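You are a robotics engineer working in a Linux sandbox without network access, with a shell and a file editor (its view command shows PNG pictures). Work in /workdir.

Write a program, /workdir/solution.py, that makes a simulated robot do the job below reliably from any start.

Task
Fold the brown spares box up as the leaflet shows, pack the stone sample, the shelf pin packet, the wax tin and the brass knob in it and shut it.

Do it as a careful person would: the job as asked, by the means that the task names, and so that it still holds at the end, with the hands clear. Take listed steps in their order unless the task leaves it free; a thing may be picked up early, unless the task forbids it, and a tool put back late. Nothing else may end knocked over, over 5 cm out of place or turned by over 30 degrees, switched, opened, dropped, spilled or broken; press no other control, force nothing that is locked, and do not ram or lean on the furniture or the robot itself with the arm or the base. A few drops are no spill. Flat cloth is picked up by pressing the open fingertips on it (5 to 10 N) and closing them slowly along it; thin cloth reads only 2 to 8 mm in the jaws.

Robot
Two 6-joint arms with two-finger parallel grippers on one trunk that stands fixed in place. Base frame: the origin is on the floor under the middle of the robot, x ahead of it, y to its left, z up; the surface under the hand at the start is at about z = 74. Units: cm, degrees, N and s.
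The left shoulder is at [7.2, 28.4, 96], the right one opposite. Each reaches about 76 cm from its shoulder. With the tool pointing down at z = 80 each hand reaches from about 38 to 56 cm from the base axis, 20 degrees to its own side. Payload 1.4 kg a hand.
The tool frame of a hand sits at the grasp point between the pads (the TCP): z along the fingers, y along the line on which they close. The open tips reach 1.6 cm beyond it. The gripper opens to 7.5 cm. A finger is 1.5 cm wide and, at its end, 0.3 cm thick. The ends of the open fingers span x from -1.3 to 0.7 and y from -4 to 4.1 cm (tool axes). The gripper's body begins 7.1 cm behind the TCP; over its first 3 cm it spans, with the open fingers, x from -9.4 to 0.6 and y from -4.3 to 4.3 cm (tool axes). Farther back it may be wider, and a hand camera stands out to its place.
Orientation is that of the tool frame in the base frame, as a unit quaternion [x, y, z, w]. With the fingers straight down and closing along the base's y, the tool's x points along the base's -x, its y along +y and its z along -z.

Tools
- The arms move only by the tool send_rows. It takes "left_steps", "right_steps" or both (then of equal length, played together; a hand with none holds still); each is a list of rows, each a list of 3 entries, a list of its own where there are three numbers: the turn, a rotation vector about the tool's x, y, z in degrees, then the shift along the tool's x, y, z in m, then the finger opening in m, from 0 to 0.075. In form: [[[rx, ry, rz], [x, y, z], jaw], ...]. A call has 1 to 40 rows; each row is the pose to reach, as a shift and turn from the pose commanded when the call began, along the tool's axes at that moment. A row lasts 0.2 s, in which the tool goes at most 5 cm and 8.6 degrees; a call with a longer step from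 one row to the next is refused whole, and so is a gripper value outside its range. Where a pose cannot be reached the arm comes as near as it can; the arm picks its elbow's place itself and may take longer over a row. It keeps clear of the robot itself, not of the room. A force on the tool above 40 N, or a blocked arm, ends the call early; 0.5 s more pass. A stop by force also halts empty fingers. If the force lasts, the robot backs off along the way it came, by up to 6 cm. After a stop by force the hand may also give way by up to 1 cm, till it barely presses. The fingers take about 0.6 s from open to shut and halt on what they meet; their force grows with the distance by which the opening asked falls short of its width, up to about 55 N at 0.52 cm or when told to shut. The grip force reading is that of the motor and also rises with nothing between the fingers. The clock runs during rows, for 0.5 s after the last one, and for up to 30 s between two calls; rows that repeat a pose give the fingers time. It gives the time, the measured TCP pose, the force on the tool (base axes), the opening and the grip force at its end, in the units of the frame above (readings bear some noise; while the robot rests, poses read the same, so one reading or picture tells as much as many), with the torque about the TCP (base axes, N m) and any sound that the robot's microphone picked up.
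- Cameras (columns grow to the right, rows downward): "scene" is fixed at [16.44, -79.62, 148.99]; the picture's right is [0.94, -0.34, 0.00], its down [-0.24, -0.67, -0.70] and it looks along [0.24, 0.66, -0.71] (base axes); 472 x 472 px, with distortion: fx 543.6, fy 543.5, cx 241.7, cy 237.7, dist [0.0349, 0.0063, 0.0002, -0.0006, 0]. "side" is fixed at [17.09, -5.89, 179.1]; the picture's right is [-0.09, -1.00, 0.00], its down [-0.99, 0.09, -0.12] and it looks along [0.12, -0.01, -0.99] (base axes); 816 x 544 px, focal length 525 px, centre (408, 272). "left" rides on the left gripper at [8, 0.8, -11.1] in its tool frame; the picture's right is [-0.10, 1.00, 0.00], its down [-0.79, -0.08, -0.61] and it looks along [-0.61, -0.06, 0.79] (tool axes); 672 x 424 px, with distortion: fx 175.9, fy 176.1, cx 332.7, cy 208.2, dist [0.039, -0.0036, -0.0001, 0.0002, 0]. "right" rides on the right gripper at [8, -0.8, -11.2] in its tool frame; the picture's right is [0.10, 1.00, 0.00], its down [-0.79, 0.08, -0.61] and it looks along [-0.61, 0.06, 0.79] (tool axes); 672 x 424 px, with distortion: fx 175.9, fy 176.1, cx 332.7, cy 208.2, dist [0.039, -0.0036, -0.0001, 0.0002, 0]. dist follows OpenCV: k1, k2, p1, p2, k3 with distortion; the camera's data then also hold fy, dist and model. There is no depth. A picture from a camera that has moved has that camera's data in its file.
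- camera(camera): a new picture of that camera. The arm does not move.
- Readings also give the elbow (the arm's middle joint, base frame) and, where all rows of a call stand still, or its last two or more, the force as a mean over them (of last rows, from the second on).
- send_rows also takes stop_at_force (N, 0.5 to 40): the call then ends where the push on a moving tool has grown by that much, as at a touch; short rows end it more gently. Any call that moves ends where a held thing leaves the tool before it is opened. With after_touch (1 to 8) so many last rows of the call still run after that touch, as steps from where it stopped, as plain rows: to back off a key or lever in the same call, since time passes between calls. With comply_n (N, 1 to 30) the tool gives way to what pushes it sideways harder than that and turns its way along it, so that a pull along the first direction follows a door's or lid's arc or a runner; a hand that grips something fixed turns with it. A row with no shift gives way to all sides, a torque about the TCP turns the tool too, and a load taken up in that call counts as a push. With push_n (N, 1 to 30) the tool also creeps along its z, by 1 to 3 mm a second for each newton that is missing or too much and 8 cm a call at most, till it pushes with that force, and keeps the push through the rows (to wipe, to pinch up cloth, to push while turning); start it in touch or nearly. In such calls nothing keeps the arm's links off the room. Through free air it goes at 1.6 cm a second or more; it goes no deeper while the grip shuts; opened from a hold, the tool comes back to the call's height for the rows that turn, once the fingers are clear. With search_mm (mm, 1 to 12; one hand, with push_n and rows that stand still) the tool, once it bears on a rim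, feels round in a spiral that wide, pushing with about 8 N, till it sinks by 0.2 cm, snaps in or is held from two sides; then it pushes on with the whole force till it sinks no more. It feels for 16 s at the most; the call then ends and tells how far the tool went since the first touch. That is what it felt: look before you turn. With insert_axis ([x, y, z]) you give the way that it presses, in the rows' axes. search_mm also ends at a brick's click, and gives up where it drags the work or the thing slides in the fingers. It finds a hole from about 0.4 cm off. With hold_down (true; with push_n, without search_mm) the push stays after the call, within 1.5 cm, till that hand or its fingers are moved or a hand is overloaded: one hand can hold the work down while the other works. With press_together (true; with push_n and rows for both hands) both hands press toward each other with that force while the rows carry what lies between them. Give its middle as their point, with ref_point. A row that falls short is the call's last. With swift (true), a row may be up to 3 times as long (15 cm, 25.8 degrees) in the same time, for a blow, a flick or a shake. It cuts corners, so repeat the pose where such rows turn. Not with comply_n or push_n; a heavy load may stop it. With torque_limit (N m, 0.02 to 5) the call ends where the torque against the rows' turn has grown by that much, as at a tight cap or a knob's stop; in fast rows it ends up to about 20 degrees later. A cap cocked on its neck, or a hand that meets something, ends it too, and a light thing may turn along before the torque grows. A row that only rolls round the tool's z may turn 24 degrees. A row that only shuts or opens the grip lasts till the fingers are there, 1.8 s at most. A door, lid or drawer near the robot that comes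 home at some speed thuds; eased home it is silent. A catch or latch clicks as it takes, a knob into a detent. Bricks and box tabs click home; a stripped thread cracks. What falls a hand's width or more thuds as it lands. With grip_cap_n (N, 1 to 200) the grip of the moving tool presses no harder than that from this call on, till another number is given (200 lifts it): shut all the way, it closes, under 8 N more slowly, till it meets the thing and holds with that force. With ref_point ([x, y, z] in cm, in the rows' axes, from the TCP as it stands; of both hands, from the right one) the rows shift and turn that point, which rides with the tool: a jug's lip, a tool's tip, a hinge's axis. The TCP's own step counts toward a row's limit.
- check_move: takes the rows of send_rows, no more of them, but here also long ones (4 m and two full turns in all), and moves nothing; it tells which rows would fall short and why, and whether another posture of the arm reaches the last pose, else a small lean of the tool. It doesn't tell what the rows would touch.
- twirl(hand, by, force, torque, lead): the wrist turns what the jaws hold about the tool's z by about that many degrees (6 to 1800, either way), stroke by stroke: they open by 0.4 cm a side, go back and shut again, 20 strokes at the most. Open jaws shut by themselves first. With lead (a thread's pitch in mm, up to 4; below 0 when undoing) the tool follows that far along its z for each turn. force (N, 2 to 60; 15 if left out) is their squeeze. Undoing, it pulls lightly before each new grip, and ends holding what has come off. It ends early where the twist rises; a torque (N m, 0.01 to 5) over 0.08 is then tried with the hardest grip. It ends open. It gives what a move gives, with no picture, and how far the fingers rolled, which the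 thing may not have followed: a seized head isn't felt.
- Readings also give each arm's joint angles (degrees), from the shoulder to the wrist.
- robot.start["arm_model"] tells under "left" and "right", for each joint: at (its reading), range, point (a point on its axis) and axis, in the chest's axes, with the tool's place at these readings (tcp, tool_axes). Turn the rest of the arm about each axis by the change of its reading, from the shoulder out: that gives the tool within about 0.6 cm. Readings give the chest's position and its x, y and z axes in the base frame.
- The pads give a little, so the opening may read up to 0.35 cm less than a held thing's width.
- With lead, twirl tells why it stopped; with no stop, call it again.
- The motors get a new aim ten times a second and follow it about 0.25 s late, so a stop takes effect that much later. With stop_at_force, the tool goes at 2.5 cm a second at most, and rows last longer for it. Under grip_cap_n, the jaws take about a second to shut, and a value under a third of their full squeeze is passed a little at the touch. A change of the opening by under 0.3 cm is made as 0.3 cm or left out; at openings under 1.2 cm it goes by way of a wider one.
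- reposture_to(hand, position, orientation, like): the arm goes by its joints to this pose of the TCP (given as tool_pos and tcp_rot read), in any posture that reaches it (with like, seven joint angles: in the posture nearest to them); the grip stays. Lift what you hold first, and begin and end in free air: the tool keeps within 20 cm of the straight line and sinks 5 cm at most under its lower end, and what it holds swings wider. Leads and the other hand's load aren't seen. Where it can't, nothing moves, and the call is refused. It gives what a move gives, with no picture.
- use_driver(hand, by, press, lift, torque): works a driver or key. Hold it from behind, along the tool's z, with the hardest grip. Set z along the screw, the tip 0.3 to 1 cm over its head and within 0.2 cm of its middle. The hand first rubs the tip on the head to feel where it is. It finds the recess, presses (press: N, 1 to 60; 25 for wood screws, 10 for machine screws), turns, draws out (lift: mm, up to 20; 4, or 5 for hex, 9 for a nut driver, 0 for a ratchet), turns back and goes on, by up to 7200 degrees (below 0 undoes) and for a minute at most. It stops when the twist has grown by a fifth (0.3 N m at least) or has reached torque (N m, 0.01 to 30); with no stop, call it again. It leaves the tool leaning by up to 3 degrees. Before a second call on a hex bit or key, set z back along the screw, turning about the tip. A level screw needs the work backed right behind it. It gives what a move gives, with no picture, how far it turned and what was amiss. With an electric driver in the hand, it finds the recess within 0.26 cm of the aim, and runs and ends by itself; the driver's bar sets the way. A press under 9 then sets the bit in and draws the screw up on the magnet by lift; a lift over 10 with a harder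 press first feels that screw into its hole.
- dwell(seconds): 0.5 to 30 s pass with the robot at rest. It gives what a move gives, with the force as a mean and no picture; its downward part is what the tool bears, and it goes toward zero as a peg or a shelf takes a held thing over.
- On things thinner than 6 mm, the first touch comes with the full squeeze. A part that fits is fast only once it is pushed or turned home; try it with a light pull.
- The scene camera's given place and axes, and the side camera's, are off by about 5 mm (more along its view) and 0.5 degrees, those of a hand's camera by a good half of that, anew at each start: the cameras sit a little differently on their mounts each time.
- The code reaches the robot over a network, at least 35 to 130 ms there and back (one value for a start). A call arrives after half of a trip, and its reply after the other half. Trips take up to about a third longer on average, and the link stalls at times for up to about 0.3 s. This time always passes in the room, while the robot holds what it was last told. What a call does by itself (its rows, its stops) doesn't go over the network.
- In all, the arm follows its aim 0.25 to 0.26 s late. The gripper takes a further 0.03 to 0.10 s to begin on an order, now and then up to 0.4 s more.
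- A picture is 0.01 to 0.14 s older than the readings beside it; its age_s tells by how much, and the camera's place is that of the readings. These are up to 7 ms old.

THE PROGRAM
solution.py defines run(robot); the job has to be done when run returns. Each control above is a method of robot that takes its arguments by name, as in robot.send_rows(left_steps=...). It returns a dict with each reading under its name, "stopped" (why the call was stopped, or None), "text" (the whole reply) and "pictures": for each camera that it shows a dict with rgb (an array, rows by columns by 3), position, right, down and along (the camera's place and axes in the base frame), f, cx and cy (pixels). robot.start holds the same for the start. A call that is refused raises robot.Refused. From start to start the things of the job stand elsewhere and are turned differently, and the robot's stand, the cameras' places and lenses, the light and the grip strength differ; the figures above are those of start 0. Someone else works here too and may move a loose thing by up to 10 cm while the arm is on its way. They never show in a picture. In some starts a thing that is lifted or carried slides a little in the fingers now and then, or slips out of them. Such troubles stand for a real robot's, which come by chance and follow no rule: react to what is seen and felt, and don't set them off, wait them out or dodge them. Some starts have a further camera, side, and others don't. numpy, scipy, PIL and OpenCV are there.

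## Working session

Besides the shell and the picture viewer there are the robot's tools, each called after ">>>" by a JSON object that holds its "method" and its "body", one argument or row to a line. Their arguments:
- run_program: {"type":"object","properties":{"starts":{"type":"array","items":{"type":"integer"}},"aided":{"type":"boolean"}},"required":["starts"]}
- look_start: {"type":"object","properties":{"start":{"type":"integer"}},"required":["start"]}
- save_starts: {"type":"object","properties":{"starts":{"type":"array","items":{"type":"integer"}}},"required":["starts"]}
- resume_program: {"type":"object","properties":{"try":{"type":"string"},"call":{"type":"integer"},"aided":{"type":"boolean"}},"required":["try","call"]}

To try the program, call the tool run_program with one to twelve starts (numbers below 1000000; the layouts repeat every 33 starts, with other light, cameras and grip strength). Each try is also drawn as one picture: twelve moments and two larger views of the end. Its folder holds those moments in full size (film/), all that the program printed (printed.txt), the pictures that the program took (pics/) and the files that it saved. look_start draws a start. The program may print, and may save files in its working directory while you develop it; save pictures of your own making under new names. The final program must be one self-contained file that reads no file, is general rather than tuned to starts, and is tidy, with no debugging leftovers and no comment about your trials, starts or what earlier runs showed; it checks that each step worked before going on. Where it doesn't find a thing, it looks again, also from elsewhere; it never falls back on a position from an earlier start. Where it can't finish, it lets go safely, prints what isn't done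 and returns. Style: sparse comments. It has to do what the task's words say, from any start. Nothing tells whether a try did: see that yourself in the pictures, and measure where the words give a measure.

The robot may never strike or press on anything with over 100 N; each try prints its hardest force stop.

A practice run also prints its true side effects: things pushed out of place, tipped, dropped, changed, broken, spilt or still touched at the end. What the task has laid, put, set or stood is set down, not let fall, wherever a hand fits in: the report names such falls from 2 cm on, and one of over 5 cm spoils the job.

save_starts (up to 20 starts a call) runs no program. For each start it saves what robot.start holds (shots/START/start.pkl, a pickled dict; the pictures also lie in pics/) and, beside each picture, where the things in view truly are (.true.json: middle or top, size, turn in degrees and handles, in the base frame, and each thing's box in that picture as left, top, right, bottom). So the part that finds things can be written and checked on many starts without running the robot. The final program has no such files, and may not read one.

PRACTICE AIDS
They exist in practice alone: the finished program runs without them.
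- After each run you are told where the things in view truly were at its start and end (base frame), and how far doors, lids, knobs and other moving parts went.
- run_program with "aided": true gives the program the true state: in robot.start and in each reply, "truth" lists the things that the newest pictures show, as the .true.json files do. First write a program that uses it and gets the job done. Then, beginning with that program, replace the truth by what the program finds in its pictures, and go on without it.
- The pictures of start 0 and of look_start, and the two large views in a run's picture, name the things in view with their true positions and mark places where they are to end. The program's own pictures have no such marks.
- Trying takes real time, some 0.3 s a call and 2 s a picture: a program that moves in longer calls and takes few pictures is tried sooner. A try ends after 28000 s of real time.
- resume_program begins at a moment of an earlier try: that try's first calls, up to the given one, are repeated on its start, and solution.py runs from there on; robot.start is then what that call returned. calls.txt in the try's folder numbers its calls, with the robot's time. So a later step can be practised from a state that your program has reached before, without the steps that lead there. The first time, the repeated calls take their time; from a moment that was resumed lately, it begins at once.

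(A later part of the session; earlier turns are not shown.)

```bash
cd /workdir; cat src/e_things.py src/f_blank.py
```

```text
# ---------------------------------------------------------------- handling the things

SURVEY = [((0, 0, 0), (33, 17, 98)), ((10, 22, 25), (42, 16, 98)), ((-10, 5, -15), (38, 32, 98)),
          ((15, 0, 75), (33, 20, 94))]


def raised(P, height):
    return shift(z=height) @ P


def home(hand, jaw=None):
    return at(lean(hand, 0, 0, 15), (34, SIDE[hand] * 25, TABLE + 15), jaw)


def spot_near(cell, views, name, where, within):
    x, y = where[:2, 3]
    return find_thing(views, name, (x - within, x + within), (y - within, y + within))


def search(cell, names):
    """Looks the table over, from more and more places, till these things are found."""
    views = []
    for stop in SURVEY:
        views += [shot.view for shot in tour(cell, [stop], WORLD)] + cell.views(['scene'])
        cell.things.update({name: find_thing(views, name) for name in names})
        if all(cell.things[name] is not None for name in names):
            return
    raise Trouble('the ' + ' and the '.join(name for name in names if cell.things[name] is None) + ' cannot be found')


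def leeway(cell, name, P):
    """The room that the open gripper at P has from the table, the other things and the raised card."""
    points = apply(P, gripper_skin(OPEN))
    low = points[points[:, 2] < TABLE + 2.4]
    gaps = [norm(low[:, :2] - where[:2, 3], axis=1).min() - radius(other)
            for other, where in cell.things.items() if other != name and where is not None]
    if cell.angles:
        gaps.append(card_distance(placed(cell.box, cell.angles), points[points[:, 2] > TABLE + 1.5]).min() - 0.5)
    return min(gaps + [2]) if points[:, 2].min() > TABLE + 0.1 else -9


def bearing(cell, hand, where):
    x, y, _ = where[:3, 3] - cell.arms[hand].points[0]
    return np.degrees(np.arctan2(y, x))


def grasps(cell, hand, name, tilts, crosswise):
    """Fingertip poses in the thing's frame that take it by its sides, the handiest first."""
    where, thing = cell.things[name], THINGS[name]
    found = []
    for yaw in range(0, 360, 15 if thing.round else 90 if crosswise and thing.size[1] < 6 else 180):
        twist = wrap(yaw_of(where) + yaw - bearing(cell, hand, where))
        for tilt in tilts:
            for roll in (0, -np.sign(twist) * 10) if tilt else (0,):
                height = thing.pinch[0] + 0.4 * sin(tilt) + 0.05 * abs(roll)
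                G = pose(rz(yaw)) @ pose(rx(-roll) @ ry(-tilt) @ DOWN, (0.6 * sin(tilt), 0, height))
                room = leeway(cell, name, where @ G)
                if room > -0.5 and abs(twist) < 135:
                    found.append((abs(tilt) + 2 * abs(roll) + abs(twist) / 8 + 40 * max(0, 1 - room), G))
    return [G for _, G in sorted(found, key=lambda f: f[0])]


def approach(cell, hand, name, tilts, crosswise):
    """Brings the open hand over the thing and gives the grasp, or None if there is none within reach."""
    for G in grasps(cell, hand, name, tilts, crosswise):
        P = cell.things[name] @ G
        for way in [(raised(P, 9), OPEN)], [home(hand, OPEN), (raised(P, 9), OPEN)]:
            if cell.reaches({hand: way + [(P, OPEN), (raised(shift(0.4) @ P, 3), OPEN)]}):
                cell.move(hand, *way, frame=WORLD, hold=1)
                return G
    return None


def pull_in(cell, hand, name):
    """Draws a thing that lies too far or too near for a grasp along with the fingertips."""
    where = cell.things[name]
    way_in = np.array([38, SIDE[hand] * 33, TABLE]) - where[:3, 3]
    along, length = way_in / norm(way_in), min(norm(way_in), 11)
    rim = -(solid(name) @ where[:3, :3].T @ along).min()
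    leans = [(rz(bearing(cell, hand, where)) @ ry(-tilt) @ DOWN, tilt) for tilt in (20, 32, 42, 48)]
    for R, tilt in leans + [(lean(hand, 0, -25, 90), 25)]:
        behind = rim + 1.8 + 1.6 * sin(tilt) / cos(tilt)
        start, end = (pose(R, where[:3, 3] + d * along + (0, 0, 0.9)) for d in (-behind, length - behind + 1))
        down, pull = [home(hand, 2), (raised(start, 6), 2), (raised(start, 2), 2)], [(start, 2), (end, 2)]
        if cell.reaches({hand: down + pull}):
            cell.move(hand, *down, frame=WORLD)
            cell.move(hand, *pull, frame=WORLD, speed=1)
            cell.move(hand, (shift(*-along) @ end, 2), (raised(end, 9), OPEN), frame=WORLD, hold=1)
            cell.things[name] = spot_near(cell, cell.views([hand]), name, shift(*along * length / 2) @ where, 12)
            return
    raise Trouble(f'the {name} is out of reach')


def pick(cell, name, tilts=(0,), crosswise=False):
    """Takes the thing by its sides, still on the table. Gives the hand and the grasp."""
    _, least, most, force = THINGS[name].pinch
    for _ in range(6):
        if cell.things[name] is None:
            search(cell, [name])
        hand = 'left' if cell.things[name][1, 3] > 0 else 'right'
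        arm = cell.arms[hand]
        cell.relax(hand)
        G = approach(cell, hand, name, tilts, crosswise)
        if G is None:
            pull_in(cell, hand, name)
            continue
        for height, within in (3, 1.5), (2.6, 0.8):
            before = cell.things[name]
            seen = cell.things[name] = spot_near(cell, cell.views([hand]), name, before, 13)
            if seen is None:
                break
            swing = 0 if THINGS[name].round else wrap(yaw_of(seen) - yaw_of(before), 180)
            seen = cell.things[name] = flat(*seen[:2, 3], yaw_of(before) + swing)
            if apart(seen, before)[0] > within or abs(swing) > 12 or not cell.reaches({hand: [(seen @ G, OPEN)]}):
                break
            cell.move(hand, (raised(seen @ G, height), OPEN), frame=WORLD, speed=2, hold=1)
            arm.trim()
        else:
            cell.move(hand, (seen @ G, OPEN), frame=WORLD, speed=0.6, hold=1)
            if arm.miss()[2] > -0.7:
                cell.move(hand, (seen @ G, 0), frame=WORLD, hold=4, grip_cap_n=force)
                if least < arm.width < most:
                    cell.relax(hand)
                    return hand, G
                cell.move(hand, (arm.aim, OPEN), frame=WORLD, hold=1)
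        cell.move(hand, (shift(z=TABLE + 9 - arm.aim[2, 3]) @ arm.aim, OPEN), frame=WORLD)
    raise Trouble(f'the {name} could not be taken')


def carry(cell, hand, name, way, **how):
    """Moves a held thing, and checks that it is still in the fingers."""
    cell.move(hand, *[(P, 0) for P in way], frame=WORLD, **how)
    if cell.arms[hand].width < THINGS[name].pinch[1] - 0.4:
        cell.things[name] = None
        raise Trouble(f'the {name} slipped out of the fingers')


def set_down(cell, hand, name, P, gap=OPEN, rise=8):
    """Lowers the held thing from just above to the fingertip pose P, and lets it go."""
    arm = cell.arms[hand]
    arm.trim()
    carry(cell, hand, name, [raised(P, 0.05)], speed=1, hold=1)
    jaw = min(arm.width + gap, OPEN)
    cell.move(hand, (P, jaw), frame=WORLD, hold=2)
    cell.relax(hand)
    cell.move(hand, (raised(P, rise), jaw), frame=WORLD, hold=1)


def park(cell, name, is_free):
    """Sets a thing aside, where it is out of the way and easy to take again."""
    hand, G = pick(cell, name, (0, 12, 24, 34, 43), True)
    where, g = cell.things[name], SIDE[hand]
    others = [P[:2, 3] for other, P in cell.things.items() if other != name and P is not None]
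    spots = [np.array((x, g * y)) for x in range(28, 52, 2) for y in range(26, 47, 2)]
    spots = [p for p in spots if is_free(p, radius(name) + 1) and all(norm(p - q) > 10 for q in others)]
    for p in sorted(spots, key=lambda p: norm(p - where[:2, 3]) + norm(p - (38, g * 30))):
        heading = yaw_of((where @ G)[:3, :3] @ DOWN)
        for swing in sorted((0, -heading / 2, -heading), key=lambda a: abs(heading + a)):
            goal = flat(*p, yaw_of(where) + swing)
            way = [raised(where @ G, 2.8), raised(goal @ G, 2.8)]
            if cell.reaches({hand: [(P, 0) for P in way + [goal @ G, raised(goal @ G, 8)]]}):
                carry(cell, hand, name, way, speed=2, hold=1)
                set_down(cell, hand, name, goal @ G)
                cell.things[name] = spot_near(cell, cell.views([hand]), name, goal, 6)
                cell.move(hand, home(hand, OPEN), frame=WORLD)
                return
    set_down(cell, hand, name, where @ G)
    raise Trouble(f'there is no room to set the {name} aside')


# ---------------------------------------------------------------- laying the blank out

TABLE_GRID = table_grid((0, 80), (-70, 70), 1)
MIDDLE = shift(6)
WORK_X, LEAST_X = 39.2, 38.2


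def survey(cell):
    """Finds the blank, the things and the free table, and learns the errors of the arms."""
    for hand in sorted(HANDS, key=lambda h: SIDE[h] * cell.arms[h].reading[1, 3]):
        cell.jump(hand, pose(DOWN, (30, SIDE[hand] * 20, 97)))
    shots = [cell.shoot('scene')] + tour(cell, SURVEY, WORLD) + [cell.shoot('scene')]
    views = [shot.view for shot in shots]

    def fit(box):
        total = 0
        for shot in shots:
            shot.view.camera = cell.camera_of(shot)
            good, due = align(shot.view, box, True)
            total += 2 * good - due
        return total
    cell.box = max(blank_guesses(views), key=fit)
    cell.calibrate(shots)
    cell.limit = leaflet_foot(views, far_extent(cell.box, {}) - 1) - 0.9
    cell.place = flat(min(WORK_X, cell.limit - far_extent(WORLD, {})), 0, 0)
    cell.things = {name: find_thing(views, name) for name in THINGS}
    cell.table = table_map(views, TABLE_GRID) > 0.55
    for name, where in cell.things.items():
        if where is not None:
            cell.table |= norm(TABLE_GRID - where[:3, 3], axis=2) < radius(name) + 3


def is_in_place(cell, slack=1.0):
    x, y, _, _, _, yaw = difference(cell.place, cell.box) / slack
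    return -0.6 < x < 1.5 and abs(y) < 2.5 and abs(yaw) < 3.5


def stroke(box, goal, limit, most):
    """Poses of the blank on its way toward the goal, turning by so much at the most."""
    swing = np.clip(wrap(yaw_of(goal) - yaw_of(box)), -most, most)
    a, b = (box @ MIDDLE)[:2, 3], (goal @ MIDDLE)[:2, 3]
    path = [flat(*a + k * (b - a), yaw_of(box) + k * swing) @ inv(MIDDLE) for k in np.linspace(0, 1, 9)]
    return [box] + [shift(min(0, limit - far_extent(P, {}))) @ P for P in path[1:]]


def clear_table(cell):
    """Sets aside what lies where the blank and the hands will go, or is awkward to reach."""
    path = [cell.box]
    for _ in range(4):
        path += stroke(path[-1], cell.place, cell.limit, 56)
    swept = np.concatenate([placed(P, {}) for P in path]).reshape(len(path), -1, 4, 4)

    def out_of_the_way(p, room):
        return abs(p[1]) - room > 23 and all(card_distance(panels, [(*p, TABLE)])[0] > room + 1.5 for panels in swept)

    def is_free(p, room):
        return out_of_the_way(p, room) and cell.table[norm(TABLE_GRID[..., :2] - p, axis=2) < room + 1].all()

    missing = [name for name, P in cell.things.items() if P is None]
    if missing:
        search(cell, missing)
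    cell.move_both({hand: [home(hand, OPEN)] for hand in HANDS}, WORLD)
    for name in sorted(THINGS, key=lambda n: -abs(cell.things[n][1, 3])):
        p = cell.things[name][:2, 3]
        if not out_of_the_way(p, radius(name)) or norm(abs(p) - (6, 30)) > 46:
            park(cell, name, is_free)


def press_spots(box, swing, widest):
    """Two spots on the blank, far apart, that lie left and right of each other halfway through a turn."""
    pivot = np.array([np.clip(apply(inv(box), (36, 0, TABLE))[0], -3, 15), 0, 0])
    ring, panels = [(2 * cos(a), 2 * sin(a), 0) for a in range(0, 360, 45)], placed(WORLD, {})
    spots = {}
    for hand, g in SIDE.items():
        line = [pivot + rz(-yaw_of(box) - swing / 2) @ (0, g * r, 0) for r in np.arange(widest, 6, -1)]
        spots[hand] = next((p for p in line if card_distance(panels, p + ring).max() < 0.3), line[-1])
    return spots


def drag(cell, goal):
    """One stroke toward the goal with two fingertips pressed on the flat blank."""
    def ways(*stops):
        return {hand: [at(lean(hand, 15), apply(P, spots[hand]) + (0, 0, z), 0) for P, z in stops] for hand in HANDS}

    for widest, most in (17, 56), (14, 40), (12, 25), (9, 15):
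        path = stroke(cell.box, goal, cell.limit, most)
        spots = press_spots(cell.box, wrap(yaw_of(path[-1]) - yaw_of(cell.box)), widest)
        if cell.reaches(ways((cell.box, 7), *[(P, -0.5) for P in path], (path[-1], 5))):
            break
    cell.move_both(ways((cell.box, 7), (cell.box, 1.5)), WORLD)
    cell.move_both(ways((cell.box, -0.5)), WORLD, speed=0.7, hold=1)
    for hand, arm in cell.arms.items():
        arm.offset = np.array([0, 0, cell.tip(hand)[2] - 0.35])
    cell.move_both(ways(*[(P, 0) for P in path]), WORLD, speed=1.2, hold=1)
    for arm in cell.arms.values():
        arm.offset[:2] = arm.miss()[:2].clip(-1.5, 1.5) * 0.7
    cell.move_both(ways((path[-1], 0)), WORLD, hold=1)
    for arm in cell.arms.values():
        arm.offset[:2] = 0
    cell.move_both(ways((path[-1], 0), (path[-1], 5)), WORLD)
    cell.box = path[-1]


def lay_out(cell):
    """Slides and turns the blank to the place where both hands can work on it."""
    for strokes in range(12):
        if is_in_place(cell, 1 if strokes < 10 else 3):
            return
        drag(cell, cell.place)
        ready(cell)
        locate(cell, cell.views(), {})
    raise Trouble('the flat box does not slide into place')


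CLOSE_UPS = [((10, 0, 0), (-4, 12, 16)), ((45, -10, 0), (-2, 12, 8)), ((20, 10, 45), (0, 12, 10)),
             ((15, 0, 90), (-4, 13, 8)), ((5, 10, 10), (4, 9, 9)), ((30, 0, -20), (-2, 9, 10))]


def close_look(cell):
    shots = tour(cell, CLOSE_UPS)
    ready(cell)
    cell.calibrate(shots + [cell.shoot('scene')])
```

```bash
cd /workdir; cat src/g_walls.py
```

```text
# ---------------------------------------------------------------- folding the walls

SPRING_BACK = 0.58
EAR_IN = 76
# the range of angles to search, the angle that a fold should leave, and the least that will do
Crease = namedtuple('Crease', 'low high likely least', defaults=(None, -180))
FROM_SIDE = (35, 0, 90), (0, 14, 12)
FROM_FRONT = (10, 25, 0), (-4, 12, 12)


def measure(cell, creases, views):
    hoped = {name: crease.likely for name, crease in creases.items() if crease.likely is not None}
    locate(cell, views, {name: crease[:2] for name, crease in creases.items()}, {**cell.angles, **hoped})


def look(cell, creases, stops=(FROM_SIDE, FROM_FRONT), hands=HANDS):
    """Measures the box's pose and the creases. Gives those that are not folded far enough."""
    cell.relax(*hands)
    middle = flat(np.clip(cell.box[0, 3], 33, 43), np.clip(cell.box[1, 3], -6, 6), 0)
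    views = [shot.view for shot in tour(cell, stops, middle, hands)] + cell.views(['scene'])
    try:
        measure(cell, creases, views)
    except Trouble:
        measure(cell, creases, [shot.view for shot in tour(cell, SURVEY, WORLD, hands)] + cell.views(['scene']))
    return [name for name, crease in creases.items() if cell.angles[name] < crease.least]


def pinch(along, broad, p):
    """A fingertip pose at p, from the way the fingers point and the way their broad side goes."""
    z = np.array(along) / norm(along)
    y = np.cross(broad, z)
    y /= norm(y)
    return pose(np.c_[np.cross(y, z), y, z], p)


def drawn_back(P, distance):
    return P @ shift(z=-distance)


def astride(hand, x, z, jaw, finger=0, pitch=0, y=3, roll=18):
    """The jaws close along the box's X. (x, z) is their middle, or the tip of the near (-1) or far (1) finger."""
    middle = np.array([x, SIDE[hand] * y, z]) - finger * jaw / 2 * np.array([cos(pitch), 0, sin(pitch)])
    return at(ry(-pitch) @ lean(hand, roll, 0, 90), middle, jaw)


def shut_on_card(cell, hand, *way, force=200, most=0.45):
    cell.move(hand, *way, (way[-1][0], 0), speed=2, hold=3, grip_cap_n=force)
    if not 0.04 < cell.arms[hand].width < most:
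        raise Trouble(f'the {hand} hand did not get hold of the card')


def take_card(cell, hand, P, force=200, gap=4, most=0.45):
    """Comes in along the fingers and pinches the card at P."""
    travel(cell, {hand: (drawn_back(P, 8), gap)})
    shut_on_card(cell, hand, (P, gap), force=force, most=most)


def let_go(cell, hand, gap=3, distance=8):
    P = cell.aim(hand)
    cell.move(hand, (P, gap), hold=1)
    cell.relax(hand)
    cell.move(hand, (drawn_back(P, distance), gap))


def side_grip(cell, hand, x, pitch=0, angle=88):
    g, name = SIDE[hand], hand + ' side'
    return frames({name: angle})[name] @ pinch((sin(pitch), -g * cos(pitch), 0), (1, 0, 0), (x, g * 12.6, CARD / 2))


def tipped_forward(angle, pivot=-6.95):
    return shift(angle / 8, 0, min(angle / 25, 1)) @ about(ry(-angle), (pivot, 0, 0))


def keep_in_place(cell, attempt):
    """Brings the box to the work place if it is not there; a lid that has to lean on the leaflet is lifted."""
    if cell.angles.get('right side', 0) < 60:
        return lay_out(cell)
    if is_in_place(cell, 0.5 if attempt else 1):
        return
    G, lift = side_grip(cell, 'right', 0, -12, 86), 24 if far_extent(cell.place, {}) > cell.limit + 0.1 else 0
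    way = [(tipped_forward(a, -12.6) @ G, 0) for a in sweep(0, lift, 6)]
    take_card(cell, 'right', G)
    cell.move('right', *way)
    cell.box = cell.place
    cell.move('right', *way[::-1], speed=1, spin=3, hold=1)
    cell.settle('right')
    let_go(cell, 'right')
    look(cell, {'back': Crease(0, 40), 'lid': Crease(-8, 25)})


def fold_side(cell, attempt, hand):
    """Levers the side's edge off the table with one finger, then pushes the side over till it stays upright."""
    g, other, R = SIDE[hand], OTHER[hand], lean(hand, 55)
    rest = cell.angles.get(hand + ' side', 0)

    def tip(y, z):
        return at(R, (0, g * y, z) - R[:, 1] * g * 2, 4)

    def arc(r, start, end):
        return [tip(10.1 + r * cos(a), r * sin(a)) for a in sweep(start, end, 8)]

    def press(z):
        return at(lean(other, 15), (0, -g * 3, z), 0)

    keep_in_place(cell, 0)
    cell.move_both({hand: [tip(17, 8), tip(17, 4)], other: [press(10), press(1.2)]})
    cell.move(other, press(-1.2), speed=1)
    cell.move(hand, tip(16.2, 1.2))
    cell.move(hand, tip(16.2, -0.8), speed=0.7, hold=1)
    table = -0.8 - cell.arms[hand].miss()[2]
    if rest < 15:
        low = table - 0.4 - 0.05 * attempt
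        cell.move(hand, tip(16, low), tip(14, low), *arc(4.2, 8, 32), *arc(4.5, 40, 80), tip(16.5, 5), speed=0.8)
    fold = 156 + (min(2 * attempt + 88 - rest, 12) if rest > 70 else 0)
    cell.move(hand, tip(16.5, table + 0.25), tip(14, table + 0.25), speed=1)
    cell.move(hand, *arc(4, 15, fold), hold=1)
    cell.wait(6)
    cell.move(hand, *arc(4, 130, 60), tip(16, 9))
    cell.move(other, press(11))


def fold_ear(cell, hand, end, fold):
    """Pinches the ear and turns it about its crease."""
    g, name, e = SIDE[hand], f'{hand} {end} ear', 1 if end == 'back' else -1
    rest = cell.angles[name]

    def grip(a):
        G = pinch((e * sin(slant), -g * cos(slant), 0), (e, 0, 0), (e * 9.4, g * 13.3, CARD / 2))
        return frames({hand + ' side': 86, name: a})[name] @ G

    for slant, least in ((0, 28), (8, 33), (8, 38), (15, 44)) if end == 'front' else ((0, rest),):
        start = max(rest, least)
        around = pose(grip(start)[:3, :3], grip(rest)[:3, 3])
        above = [(drawn_back(grip(90 if end == 'front' else start), 8), 7), (drawn_back(around, 6), 7)]
        if cell.reaches({hand: above + [(shift(-0.1) @ around, 7), (grip(start), 3)]}, cell.box):
            break
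    cell.move(hand, *above)
    while fold > 134 and not cell.reaches({hand: [(grip(a), 0) for a in sweep(start, fold + 0.5, 20)]}, cell.box):
        fold -= 2
    shut_on_card(cell, hand, (around, 7), (grip(start), 3), force=20)
    cell.move(hand, *[(grip(a), 0) for a in sweep(start, fold, 6.5)], spin=7)
    cell.wait(5)
    cell.move(hand, *[(grip(a), 0) for a in sweep(fold, SPRING_BACK * fold, 6.5)], spin=7)
    let_go(cell, hand, 2.5)


def fold_ears(cell, attempt, hand, ends):
    other = OTHER[hand]
    keep_in_place(cell, attempt)
    take_card(cell, other, side_grip(cell, other, -1, 0, 84), 20)
    for end in ends:
        if cell.angles[f'{hand} {end} ear'] < EAR_IN:
            fold_ear(cell, hand, end, 146 + 2 * min(attempt, 2))
    cell.move(hand, (shift(0, SIDE[hand] * 6, 1) @ cell.aim(hand), None))
    cell.move(other, (side_grip(cell, other, -1, 0, 96), 0), hold=2)
    let_go(cell, other)


def tip_forward(cell, attempt, hand):
    """Tips the box onto its front, which creases the front wall and lifts its edge off the table."""
    G, most = side_grip(cell, hand, 0, -12, 86), 55 + 4 * min(attempt, 3)
    take_card(cell, hand, G)
    cell.move(hand, *[(tipped_forward(a) @ G, 0) for a in sweep(5, most, 5)])
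    cell.wait(4)
    cell.box = cell.place
    cell.move(hand, *[(tipped_forward(a) @ G, 0) for a in sweep(most - 5, 3, 5)])
    let_go(cell, hand)


def hold_down(cell, hand, x):
    """Holds the box by a side, pressing it on the table."""
    G = side_grip(cell, hand, x, 0, 89)
    take_card(cell, hand, G, 40)
    cell.move(hand, (drawn_back(G, -0.5), 0))


def crease_top(cell, attempt, hand):
    """Pinches the inner wall and bends it over the front wall till it keeps a square fold."""
    def near(x, z, jaw=7.4, pitch=0):
        return astride(hand, x, z, jaw, -1, pitch, 0, 33)

    def bent(front, tilt, wall=5.25):
        return near(-6.95 - wall * cos(front) + 2.6 * sin(tilt), 0.1 + wall * sin(front) + 2.6 * cos(tilt), 0, -tilt)

    keep_in_place(cell, attempt)
    front, top = cell.angles['front'], cell.angles.get('top', 0)
    hold_down(cell, OTHER[hand], 2.8)
    travel(cell, {hand: astride(hand, -8, 13, 7.4, 0, 0, 10, 33)})
    if top < 30:
        ways = [[near(-18.3, z, 7.4, pitch) for z in (9, 2.3)] for pitch in (0, -4, -8, -12)]
        cell.move(hand, *next((way for way in ways if cell.reaches({hand: way}, cell.box)), ways[0]))
        cell.move(hand, *[near(-6.95 - 10.6 * cos(a), 10.7 * sin(a) - np.interp(a, (20, 62), (1.4, 2.7)))
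                          for a in range(22, 95, 8)], speed=1.5)
        cell.move(hand, near(-6.6, 7.95, 0), jaw_speed=1, hold=2, grip_cap_n=200)
        cell.move(hand, *[bent(*a, 4.8) for a in ((100, 15), (100, 30), (80, 34))], speed=1)
    else:
        take_card(cell, hand, bent(front, front + top - 90)[0], gap=5)
    cell.move(hand, bent(55, 40, 4.9), bent(30, 47, 4.9), bent(8, 53, 5), bent(-8, 55, 5), speed=1, hold=1)
    cell.wait(5)
    cell.move(hand, bent(20, 50), bent(40, 50), bent(56, 50), bent(34, 33), speed=1)
    let_go(cell, hand)
    let_go(cell, OTHER[hand])


def roll_inner(cell, hand):
    """One finger stands the front wall up, the other rolls the inner wall down behind the ears."""
    arm = cell.arms[hand]

    def near(x, z, jaw=7.4, pitch=0):
        return astride(hand, x, z, jaw, -1, pitch)

    cell.move(hand, near(-13.4, 10.5), near(-13.4, 1.3), grip_cap_n=30)
    cell.move(hand, *[near(-7.05 - 5.3 * cos(a), max(1.3, 5.3 * sin(a) - 1.2)) for a in range(30, 88, 8)], speed=1)
    for stop in ((-7.3, 4.3, 7.4, 38), (-7.3, 4.3, 7.4, 38), (-7.4, 4.2, 4.6, 38), (-7.3, 4, 4.4, 18),
                 (-7.2, 3.6, 4.2, 4), (-7.1, 2.8, 3.5), (-7.05, 2.2, 2.7), (-7.05, 1.8, 1.6)):
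        arm.trim(0.7, 1.6)
        cell.move(hand, near(*stop), speed=1, jaw_speed=0.5)
        if arm.width > stop[2] + 0.7:
            raise Trouble('the inner wall jams')


def latch_inner(cell, attempt, hand):
    """Squeezes the doubled wall and drags its inner side down till both tabs click into the floor."""
    keep_in_place(cell, 0)
    hold_down(cell, OTHER[hand], 2.8)
    travel(cell, {hand: astride(hand, -10, 13, 7.4, y=12)})
    if cell.angles['front'] < 80:
        cell.clicks = 0
        roll_inner(cell, hand)
    else:
        cell.move(hand, astride(hand, -6.3, 9, 4), astride(hand, -6.3, 2.5, 4))
    for y, force in (3, 12), (3, 17), (5.5, 14), (2, 22):
        if cell.clicks >= 2:
            break

        def wall(z, jaw):
            return astride(hand, -6.65, z, jaw, y=y)
        cell.relax(hand)
        cell.move(hand, wall(1.7, 2.4), wall(0.6, 2.4), speed=1, jaw_speed=1, hold=1)
        cell.move(hand, wall(0.8, 1.4), wall(1.4, 0.6), wall(1.9, 0), speed=0.3, hold=3, grip_cap_n=25)
        cell.move(hand, wall(1.9, 0), hold=2, grip_cap_n=force)
        cell.move(hand, wall(0, 0), speed=0.3, hold=1)
        cell.move(hand, wall(0.6, 0), wall(0.6, 2.4))
    let_go(cell, hand, 3, 9)
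    let_go(cell, OTHER[hand])


def fold_till(cell, creases, action, *arguments, stops=(FROM_SIDE, FROM_FRONT), done=lambda: True):
    """Tries a fold, with a look after each try."""
    for attempt in range(5):
        try:
            action(cell, attempt, *arguments)
        except Trouble as trouble:
            print(trouble)
            withdraw(cell)
            with suppress(Trouble):
                measure(cell, creases, cell.views())
        short = look(cell, creases, stops)
        if not short and done():
            return
    raise Trouble(f'the {(short or list(creases))[0]} does not stay folded')


def put_side_up(cell, hand):
    creases = {hand + ' side': Crease(0, 110, 87, 84), hand + ' front ear': Crease(-40, 5),
               hand + ' back ear': Crease(-40, 5)}
    fold_till(cell, creases, fold_side, hand)


def put_ears_in(cell, hand, ends=('back', 'front')):
    creases = {f'{hand} {end} ear': Crease(-40, 110, 85, EAR_IN) for end in ends}
    fold_till(cell, {**creases, 'left side': Crease(70, 100), 'right side': Crease(70, 100)}, fold_ears, hand, ends)


def make_room(cell):
    """Where the leaflet leaves too little room at the front, the lid is to lean on it, once the back ears are in."""
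    if cell.place[0, 3] < LEAST_X:
        for hand in HANDS:
            put_ears_in(cell, hand, ['back'])
        cell.place = flat(WORK_X, 0, 0)


def start_front(cell):
    fold_till(cell, {'front': Crease(0, 50, 24, 16), 'right side': Crease(70, 100)}, tip_forward, 'right')


def start_inner(cell):
    fold_till(cell, {'front': Crease(5, 60, 25), 'top': Crease(0, 120, 82, 70)}, crease_top, 'left')


def put_front_up(cell):
    creases = {'front': Crease(10, 100, 90, 84), 'top': Crease(60, 110, 90), 'inner': Crease(-10, 110, 90, 60)}
    fold_till(cell, creases, latch_inner, 'left', done=lambda: cell.clicks >= 2)
```

```bash
cd /workdir; cat src/h_lid.py src/z_run.py; cat dev/harness.py; cat S.sh B.sh L.sh dev/mk.sh
```

```text
# ---------------------------------------------------------------- folding the back wall and the lid

LID_X = 6.87
LID_PLACE = flat(38.3, 0, 0)
UPRIGHT = frames({'back': 90})
AT_WING = (15, 25, 35), (-3, 14, 18)
FROM_AFAR = (45, 5, 80), (-1, 21, 9)
AT_FLAP = (45, 18, 70), (-6, 17, 10)
AT_LID = (25, 15, 70), (2, 17, 17)


def as_on(panel, **angles):
    """Carries poses that are meant for the upright lid along with one of its panels."""
    return frames(angles)[panel] @ inv(UPRIGHT[panel])


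def lid_frame(cell):
    return cell.box @ as_on('lid', **cell.angles)


def tip_back(cell, attempt, hand):
    """Tips the box onto its back wall, which creases it and lifts the lid off the table."""
    G = side_grip(cell, hand, 3, 50, 88)

    def tipped(a, box=WORLD):
        return box @ shift(z=min(a / 25, 0.7)) @ about(ry(a), (6.95, 0, 0)) @ G, 0

    if not cell.reaches({hand: [(drawn_back(G, 8), 4), (G, 4)]}, cell.box):
        keep_in_place(cell, 1)
    travel(cell, {OTHER[hand]: home(OTHER[hand], OPEN)}, WORLD)
    take_card(cell, hand, G)
    start, cell.box = cell.box, flat(33, -4, 37)
    cell.move(hand, *[tipped(37 * k ** 0.7, blend(start, cell.box, k)) for k in sweep(0.1, 1, 0.1)], frame=WORLD, speed=1.5)
    cell.move(hand, *[tipped(a) for a in sweep(40, 92, 6.5)])
    cell.wait(4)
    cell.move(hand, *[tipped(a) for a in sweep(92, 35, 8)])
    cell.box = shift(4) @ cell.box
    cell.move(hand, *[tipped(a) for a in sweep(30, 2, 6)], hold=1)
    cell.move(hand, (cell.aim(hand), 3), hold=2)
    cell.move(hand, (raised(cell.aim(hand), 9), 3))
    cell.angles['back'] = 31


def start_back(cell):
    fold_till(cell, {'back': Crease(0, 60, 31, 20), 'lid': Crease(-8, 20, 3)}, tip_back, 'left',
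              stops=[AT_LID, FROM_FRONT])


def raise_lid(cell, hand):
    """Pinches the lid across a wing, stands it up and draws the box square to the robot."""
    g = SIDE[hand]
    G = pinch((-sin(33), -g * cos(33), 0), (1, 0, 0), (18.7, g * 8.5, CARD / 2))

    def grip(slope):
        return frames({'back': slope - 5, 'lid': 5})['lid'] @ G

    slope = cell.angles['back'] + cell.angles['lid']
    take_card(cell, hand, frames(cell.angles)['lid'] @ G, gap=5)
    cell.move(hand, *[(grip(a), 0) for a in sweep(slope + 5, 70, 7)], hold=1)
    cell.box = flat(34, 0, 0)
    cell.move(hand, (grip(90), 0), speed=1.5, spin=4, hold=1)
    cell.settle(hand)
    cell.box = flat(33.4, 0, 0)
    cell.angles.update(back=80, lid=9)


def top_grip(hand):
    return astride(hand, LID_X, 15.6, 0, y=5.5, roll=35)[0]


def check_lid(cell, hand, **more):
    """A look by the free hand while the other holds the lid."""
    return look(cell, {'back': Crease(68, 92), 'lid': Crease(-4, 24), **more}, [AT_WING, AT_LID], [hand])


def hand_over(cell, hand):
    """This hand takes the lid by its top, and the other lets go."""
    for tries_left in 2, 1, 0:
        P = inv(cell.box) @ lid_frame(cell) @ top_grip(hand)
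        try:
            travel(cell, {hand: (drawn_back(P, 10), 4)})
            take_card(cell, hand, P)
            return let_go(cell, OTHER[hand], 3.5, 10)
        except Trouble:
            if not tries_left:
                raise
            let_go(cell, hand, 4, 10)
            check_lid(cell, hand)


def fold_wing(cell, hand):
    """Sweeps the wing round till it lies nearly flat on the lid, so that it springs back to square."""
    g, name = SIDE[hand], hand + ' wing'

    def tip(a, r=3.1):
        return at(ry(-np.interp(a, (60, 150), (0, 20))) @ lean(hand, 45, 0, 90),
                  (LID_X - r * sin(a), g * (9.75 + r * cos(a)), 14), 0)

    for attempt in range(4):
        frame, rest = lid_frame(cell), cell.angles.get(name, 0)
        start = tip(rest - 35, 4)
        travel(cell, {hand: (drawn_back(start[0], 6), 0)}, frame)
        cell.move(hand, start, *[tip(a) for a in sweep(rest - 10, 182 + 4 * attempt, 15)], frame=frame, speed=1)
        cell.settle(hand, 0.7)
        cell.wait(4 + 2 * attempt)
        cell.relax(hand)
        cell.move(hand, *[tip(a) for a in (160, 130, 100, 70)], tip(60, 5), (drawn_back(tip(60, 5)[0], 5), 0),
                  frame=frame, speed=1.5)
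        cell.angles[name] = 90
        if not check_lid(cell, hand, **{name: Crease(-10, 115, 93, 89)}):
            return
    raise Trouble(f'the {name} does not stay folded')


def crease_hinge(cell, hand):
    """With the lid held by its top, bends it well over the box and brings it back to where it nearly rests."""
    G = top_grip(hand)

    def grip(back, lid):
        return as_on('lid', back=back, lid=lid) @ G, 0

    cell.box = flat(39, 0, 0)
    cell.move(hand, grip(85, 5), speed=1.5)
    cell.move(hand, *[grip(90, a) for a in sweep(10, 61, 6.5)])
    cell.wait(3)
    cell.move(hand, *[grip(90 - 30 * k, 61 - 23 * k) for k in sweep(0.1, 0.6, 0.1)])
    cell.box = LID_PLACE
    cell.move(hand, *[grip(90 - 30 * k, 61 - 23 * k) for k in sweep(0.7, 1, 0.1)], speed=1.5, hold=1)
    cell.angles.update(back=60, lid=38)


def take_front(cell, hand):
    take_card(cell, hand, astride(hand, -6.65, 2.8, 0, y=6, roll=35)[0], 30, 5, 0.9)


def fold_flap(cell, hand):
    """Pinches the flap and bends it, while the other hand holds the box by its front wall."""
    other, G = OTHER[hand], astride(hand, LID_X, 19.6, 0, y=3.5, roll=22)[0]

    def grip(back, lid, flap):
        return as_on('flap', back=back, lid=lid, flap=flap) @ G

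    take_front(cell, other)
    shut_on_card(cell, hand, (cell.aim(hand), 1.2), (grip(60, 38, 0), 1.2))
    cell.move(hand, *[(grip(60 - 25 * k, 38 - 20 * k, 120 * k), 0) for k in sweep(0.1, 1, 0.1)])
    cell.wait(3)
    cell.move(hand, *[(grip(35 + 9 * k, 18 + 11 * k, 120 - 50 * k), 0) for k in sweep(0.25, 1, 0.25)])
    let_go(cell, hand, 2.5, 6)
    let_go(cell, other)
    cell.angles.update(back=36, lid=30, flap=65)


def look_at_lid(cell):
    creases = {'back': Crease(20, 95), 'lid': Crease(0, 100), 'flap': Crease(-10, 120, 65, 45),
               'left wing': Crease(60, 115), 'right wing': Crease(60, 115)}
    return look(cell, creases, [AT_LID, AT_WING])


def put_lid_up(cell):
    try:
        raise_lid(cell, 'left')
    except Trouble:
        withdraw(cell)
        look(cell, {'back': Crease(0, 80), 'lid': Crease(-8, 30)}, [AT_LID, FROM_FRONT])
        raise
    check_lid(cell, 'right')


def put_wing_in(cell, hand):
    hand_over(cell, OTHER[hand])
    fold_wing(cell, hand)


def put_flap_in(cell):
    crease_hinge(cell, 'left')
    fold_flap(cell, 'left')
    if look_at_lid(cell):
        raise Trouble('the flap does not stay folded')


# ---------------------------------------------------------------- packing and shutting

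def is_packed(cell, name):
    where = cell.things[name]
    return where is not None and (abs(apply(inv(cell.box), where[:3, 3])[:2]) < (6, 9)).all()


def free_slot(cell, hand, name):
    """The place in the thing's row that is nearest to this hand and has room for thing and fingertips."""
    (width, length, _), (x, yaw) = THINGS[name].size, THINGS[name].slot
    half = np.array([width / 2 + 0.9, length / 2] if yaw else [length / 2, width / 2 + 0.9])
    taken = [apply(inv(cell.box) @ P, solid(other))[:, :2] for other, P in cell.things.items()
             if other != name and is_packed(cell, other)]

    def room(y):
        return sum(min(0.6, np.maximum(c.min(0) - (x, y) - half, (x, y) - half - c.max(0)).max()) for c in taken)
    return x, max(SIDE[hand] * sweep(5.2, -5.2, 0.4), key=room), yaw


def pack(cell, name):
    if cell.things[name] is None:
        search(cell, [name])
        if is_packed(cell, name):
            return
    hand, G = pick(cell, name)
    x, y, yaw = free_slot(cell, hand, name)
    start, g, height = cell.things[name] @ G, SIDE[hand], G[2, 3] + CARD

    def over(x, y, z, yaw=yaw):
        return cell.box @ pose(lean(hand, 0, 0, yaw), (x, y, height + z))

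    beside = over(-3, g * 19, 2.8)
    halfway = pose(over(0, 0, 0, 20)[:3, :3], (raised(start, 2.8)[:3, 3] + beside[:3, 3]) / 2)
    carry(cell, hand, name, [raised(start, 2.8), halfway, beside], speed=2)
    carry(cell, hand, name, [over(-3, g * 17, 6.8), over(x - 1, y, 6.8), over(x, y, 3)], speed=2, hold=1)
    set_down(cell, hand, name, over(x, y, 0), 0.9, 6)
    cell.move(hand, (over(-2, (y + g * 5) / 2, 8), OPEN), frame=WORLD, hold=1)
    cell.things[name] = spot_near(cell, cell.views([hand]), name, cell.box, 10)
    travel(cell, {hand: home(hand, OPEN)}, WORLD)
    if not is_packed(cell, name):
        raise Trouble(f'the {name} is not seen in the box')


def square_up(cell):
    """Draws the open box back to its place by the front wall, if it has slid or turned."""
    x, y, _, _, _, yaw = difference(LID_PLACE, cell.box)
    if (not -1.2 < x < 1.5 or abs(y) > 3 or abs(yaw) > 6) and cell.angles['back'] < 60:
        hand = 'left' if yaw < 0 else 'right'
        take_front(cell, hand)
        P, cell.box = cell.aim(hand), LID_PLACE
        cell.move(hand, (P, 0), speed=1, spin=3, hold=1)
        cell.settle(hand)
        let_go(cell, hand)
        look_at_lid(cell)


def push_lid_shut(cell, attempt, hand):
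    """One hand pushes the lid over from behind while the other guides the flap's edge in behind the front wall."""
    g, other, spot = SIDE[hand], OTHER[hand], 19.8

    def behind(y):
        x, _, z = apply(frames(cell.angles)['lid'], (25.35, 0, 0))
        return at(lean(hand, 45, 12, 90), (x + 2.4, g * y, z - 1.6), 0)

    def push(back, lid, gap=0.45):
        return at(lean(hand, 45, -8, 90), apply(frames({'back': back, 'lid': lid})['lid'], (spot, g * 4.5, -gap)), 0)

    def tuck(x, z, pitch=30, y=-2):
        return astride(other, x, z, 0, 0, pitch, y, 50)

    def press(*way):
        cell.move(hand, *way, speed=0.8, hold=1)
        if norm(cell.arms[hand].miss()) > 1.8:
            raise Trouble('the lid jams')

    square_up(cell)
    lid = np.clip(cell.angles['lid'] + 4, 38, 52)
    travel(cell, {hand: behind(16), other: tuck(-8, 12, 15, 18)})
    cell.move(hand, behind(5.5), speed=2)
    press(push(65, lid), push(78, lid + 3), push(90, lid + 6), push(90, 59))
    cell.angles.update(back=90, lid=60)
    look(cell, {'lid': Crease(30, 80)}, [AT_FLAP], [other])
    spot = np.clip(apply(inv(frames(cell.angles)['lid']), cell.tip(hand))[0], 17.5, 24)
    press(push(90, 60))
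    cell.settle(hand)
    x, _, z = apply(frames({**cell.angles, 'lid': 60})['flap'], (29.85, 0, 0))
    cell.move(other, tuck(x - 1.5, 11, 20, 13), tuck(x - 1.5, z - 1.6, 20, 8), tuck(x - 1.3, z - 1.6, 25))
    for k in 0, 0.5, 1:
        cell.arms[other].trim(0.7, 1.2)
        cell.move(other, tuck(x + k * (-5.6 - x), np.interp(k, (0, 0.5, 1), (z - 1.6, z / 2 + 2.3, 6.6))), speed=0.6)
    cell.settle(other, 0.7, 1.2)
    cell.move_both({hand: [push(90, 72), push(90, 79)], other: [tuck(-5.7, 6.6), tuck(-6.3, 6.6)]}, speed=0.4, hold=1)
    cell.relax(other)
    cell.move(other, tuck(-7.8, 7.2), tuck(-8, 12, 15, 14))
    press(push(90, 85), push(90, 95))
    cell.wait(4)
    cell.relax(hand)
    cell.move(hand, push(90, 90, 10))
    cell.wait(3)


def shut(cell):
    look_at_lid(cell)
    creases = {'back': Crease(20, 95, 88, 80), 'lid': Crease(10, 100, 93, 86), 'flap': Crease(0, 110, 87)}
    fold_till(cell, creases, push_lid_shut, 'left', stops=[FROM_AFAR, AT_LID, AT_WING])


# ---------------------------------------------------------------- the job

Step = namedtuple('Step', 'title tries action arguments')
STEPS = [Step(title, tries, action, arguments) for title, tries, action, *arguments in (
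    ('find the flat box', 2, survey),
    ('clear the table round it', 4, clear_table),
    ('lay it out', 2, lay_out),
    ('measure it', 2, close_look),
    ('fold the right side up', 1, put_side_up, 'right'),
    ('fold the left side up', 1, put_side_up, 'left'),
    ('make room at the front', 1, make_room),
    ('fold the left ears in', 1, put_ears_in, 'left'),
    ('fold the right ears in', 1, put_ears_in, 'right'),
    ('crease the front wall', 1, start_front),
    ('crease the inner wall', 1, start_inner),
    ('put the front wall up and latch the inner wall', 1, put_front_up),
    ('crease the back wall', 1, start_back),
    ('put the back wall up', 3, put_lid_up),
    ('fold the left wing', 1, put_wing_in, 'left'),
    ('fold the right wing', 1, put_wing_in, 'right'),
    ('fold the flap', 1, put_flap_in),
    *[(f'pack the {name}', 4, pack, name) for name in THINGS],
    ('shut the lid', 1, shut))]


def release(cell, hand):
    """Opens the fingers, after lowering a thing that they hold till it rests."""
    arm = cell.arms[hand]
    arm.resync()
    if arm.jaw == 0 and arm.width > 1:
        with suppress(Trouble):
            cell.move(hand, (raised(arm.aim, TABLE + 1 - arm.aim[2, 3]), 0), frame=WORLD, speed=0.5, stop_at_force=8)
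    cell.move(hand, (arm.aim, min(arm.width + 2.5, OPEN)), frame=WORLD, jaw_speed=0.7, hold=1, grip_cap_n=200)


def retreat(cell, hand):
    P, g = cell.arms[hand].aim, SIDE[hand]
    rest = pose(lean(hand, 10, 0, 45), (33, g * 27, TABLE + 18))
    ways = [[(Q, None) for Q in (out, shift(0, g * aside, max(0, TABLE + top - out[2, 3])) @ out, rest)]
            for top, aside in ((14, 3), (9, 6), (0, 0)) for out in [drawn_back(P, d) for d in (8, 5, 2, 0)]]
    way = next((way for way in ways if cell.reaches({hand: way})), None)
    if way:
        cell.move(hand, *way, frame=WORLD, speed=2)
    cell.jump(hand, rest)


def withdraw(cell):
    """Lets go and brings both hands clear of the box."""
    cell.relax(*HANDS)
    for action in release, retreat:
        for hand in sorted(HANDS, key=lambda h: -cell.arms[h].aim[2, 3]):
            with suppress(Trouble):
                action(cell, hand)


def carry_out(cell, step):
    for tries_left in reversed(range(step.tries)):
        try:
            return step.action(cell, *step.arguments)
        except Trouble as trouble:
            print(f'{step.title}: {trouble}')
            withdraw(cell)
            if not tries_left:
                raise


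def run(robot):
    cell = Cell(robot)
    for k, step in enumerate(STEPS):
        try:
            carry_out(cell, step)
        except Trouble:
            print('Not done: ' + '; '.join(step.title for step in STEPS[k:]) + '.')
            return
    withdraw(cell)
    print('The box is folded, packed and shut.')
# dev harness: logs against the truth, saves shots and states, resumes
import sys,pickle,glob,time,traceback,inspect,numpy as np,os
sys.path.insert(0,'/workdir/dev')
import job
from tools import *
from scipy.spatial import cKDTree
LABELS='survey clear lay close sideR sideL room earsL earsR tip crease roll back up wingL wingR flap stone pin wax brass shut'.split()
LOG=None; PROXY=[]
def log(*a):
    print(*a,file=LOG,flush=True)
class Proxy:
    def __init__(s,r): s.r=r; s.n=0; s.truth={}; s.shown={}; s.t=0; s.start=r.start; s.Refused=r.Refused; s.take(r.start,False); s.pic=None
    def take(s,r,say=True):
        for t in r.get('truth') or []: s.truth[t['name'].replace('brown spares box ','')]=t
        s.t=r.get('t',s.t)
        if say:
            for l in r.get('text','').split('\n'):
                if 'out of reach' in l or l and not l.startswith(('left','right','chest','t:','taken','stopped: N','picture')): log('   >>',l[:230])
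        if r.get('pictures'): s.pic=r['pictures']
        return r
    def __getattr__(s,k):
        f=getattr(s.r,k)
        def g(*a,**kw): s.n+=1; return s.take(f(*a,**kw))
        return g
def where():
    for f in inspect.stack(0)[2:]:
        if f.filename.endswith(('job.py','exp.py')) and f.function not in ('move','carry','settle','reaches','move_both','go','views','shoot','<listcomp>','<dictcomp>','<lambda>','locate','tour','look','measure','travel','press','take_card','let_go','shut_on_card'): return f'{f.function}:{f.lineno}'
    return '?'
def true_str(c,every=False):
    T=c.robot.truth
    if 'brown spares box' not in T: return ''
    t=T['brown spares box']; A=true_angles(T); old=c.robot.shown
    ch=[n for n in A if (abs(A[n])>2 if every else abs(A[n]-old.get(n,0))>=2)]
    c.robot.shown={**old,**{n:A[n] for n in ch}}
    return f"| {t['centre'][0]},{t['centre'][1]},{wrap(t['yaw']+90):.0f}"+(f" t{t['tilt']}" if t['tilt'] else '')+' '+fmt(A,ch)
def v1(v): return ','.join(f'{x:.1f}' for x in v)
def pts(P,jaw):
    import arm as old
    return apply(P,old.grip_pts(round(jaw*2)/2)[0])
def patch():
    C=job.Cell; mb=C.move_both; sh=C.shoot; pl=C.plan; wt=C.wait
    def plan(c,ways,*a):
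        rows=pl(c,ways,*a); gap=99; low=99
        if a[1]==10: return rows
        for r in rows[::2]+rows[-1:]:
            P={h:(r[h][0],r[h][2]) if h in r else (c.arms[h].aim,c.arms[h].jaw) for h in HANDS}
            W={h:pts(*P[h]) for h in HANDS}; gap=min(gap,cKDTree(W['left']).query(W['right'])[0].min()); low=min(low,*[W[h][:,2].min()-74 for h in r])
        if gap<2.5: log('   NEAR',where(),round(gap,1))
        if low<-1.3: log('   TABLE',where(),round(low,1))
        return rows
    def move_both(c,ways,*a,**k):
        try: mb(c,ways,*a,**k)
        finally:
            R=c.box[:3,:3].T
            if not any(f.function=='tour' for f in inspect.stack(0)[:3]):
                log(f'{c.robot.n} {where()}',*[f"{h[0].upper()} {v1(c.tip(h))} e{v1(-R@c.arms[h].miss())} w{c.arms[h].width:.2f} F{(R@c.arms[h].force).round().astype(int)}" for h in ways],true_str(c))
    def wait(c,s): wt(c,s); log(f'{c.robot.n} wait {s}',true_str(c))
    def shoot(c,cam):
        s=sh(c,cam); R=c.robot; s.view.n=R.n
        pickle.dump(dict(p=R.pic[cam],cam=cam,shot=s._replace(view=None),camera=s.view.camera,white=s.view.white,arms=c.arms,box=c.box,angles=c.angles,truth=dict(R.truth),where=where()),open(f'p{R.n:03d}.pkl','wb'))
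        return s
    C.plan=plan; C.move_both=move_both; C.shoot=shoot; C.wait=wait
    job.print=lambda *a:log('TROUBLE',*a)
    lo=job.locate
    def locate(c,*a,**k):
        r=lo(c,*a,**k); compare(c,where(),list(a[1]),r); return r
    job.locate=locate
    ft=job.find_thing
    def find_thing(v,n,*a):
        r=ft(v,n,*a); t=PROXY[0].truth.get(n) if PROXY else None
        log('   THING',n.split()[-1],None if r is None else f'{v1(r[:2,3])},{yaw_of(r):.0f}',*([] if t is None or r is None else ['err',v1(r[:2,3]-t['centre'][:2]),0 if THINGS[n].round else round(wrap(yaw_of(r)-t['yaw']-90,180))]))
        return r
    job.find_thing=find_thing
def compare(c,tag,names=(),sup=None):
    T=c.robot.truth; s=f'{c.robot.n} SEEN {tag} {v1(c.box[:2,3])},{yaw_of(c.box):.1f}'
    A={}
    if 'brown spares box' in T:
        D=inv(true_box(T))@c.box; A=true_angles(T); s+=f' err {v1(D[:2,3])},{yaw_of(D):.1f}'
    if isinstance(sup,dict): g=sum(sup.values()); s+=f' sup {g[0]:.0f}/{g[1]:.0f}'
    log(s,*[f"{short(n)}:{c.angles[n]:.0f}[{A.get(n,np.nan):.0f}]"+(f"({sup[n][0]:.0f}/{sup[n][1]:.0f})" if isinstance(sup,dict) else '') for n in names])
def save(c,name):
    pickle.dump(dict({k:v for k,v in c.__dict__.items() if k not in('robot','shots')},_n=c.robot.n,_truth=c.robot.truth),open(name+'.st','wb'))
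    log(f'STATE {name} call {c.robot.n} t {c.robot.t:.0f}',true_str(c,True))
def load(R,run,name):
    if isinstance(run,int): run=f'{run:03d}'
    k=os.path.basename(os.getcwd()).split('_')[1]
    fs=glob.glob(f'/workdir/runs/{run}_{k}/{name}.st') or glob.glob(f'/workdir/runs/{run}*/{name}.st')
    d=pickle.load(open(fs[0],'rb')); c=job.Cell.__new__(job.Cell); R.n=d.pop('_n'); R.truth={**d.pop('_truth'),**R.truth}; c.__dict__.update(d); c.robot=R
    return c
def run(robot,first=None,last=None,resume=None,exp=None):
    global LOG
    LOG=open('log.txt','w'); patch(); R=Proxy(robot); PROXY.append(R); t0=time.time()
    c=load(R,*resume) if resume else job.Cell(R)
    names=LABELS
    i0=names.index(first) if first else (names.index(resume[1])+1 if resume and resume[1] in names else 0); i1=names.index(last)+1 if last else len(names)
    try:
        for n,s in list(zip(names,job.STEPS))[i0:i1] if last or not exp else []:
            job.carry_out(c,s); compare(c,n); save(c,n)
        if exp: exp(c); save(c,'exp')
    except Exception as e:
        log(' <- '.join(f'{f.name}:{f.lineno}' for f in traceback.extract_tb(e.__traceback__)[:0:-1]),repr(e)); print('FAILED',repr(e)[:60]); save(c,'fail')
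        try: c.views()
        except Exception: pass
    log(f'END t {R.t:.0f} real {time.time()-t0:.0f} calls {R.n}')
#!/bin/sh
# S.sh 'args': stub solution calling the harness
/workdir/dev/mk.sh
cat > /workdir/solution.py <<X
import sys
sys.path.insert(0,'/workdir/dev')
import harness
$2
def run(robot): harness.run(robot,$1)
X
#!/bin/sh
# B.sh run: brief summary
for d in /workdir/runs/$1*; do echo "== $(basename $d)"; awk '/^STATE/{printf "%s:%s ", $2, $4; s=1; next} /TROUBLE|>>|<-|^END/{ if ($0 ~ /click/) {printf "(click) "; next}; if (s) print ""; s=0; print substr($0,1,170)}' $d/log.txt; done
#!/bin/sh
# L.sh run [pattern]: logs of a run
for d in /workdir/runs/$1*; do echo "== $(basename $d)"; grep -E "${2:-.}" $d/log.txt | cut -c1-${3:-200}; done
#!/bin/sh
cat /workdir/src/[a-z]_*.py > /workdir/dev/job.py
```

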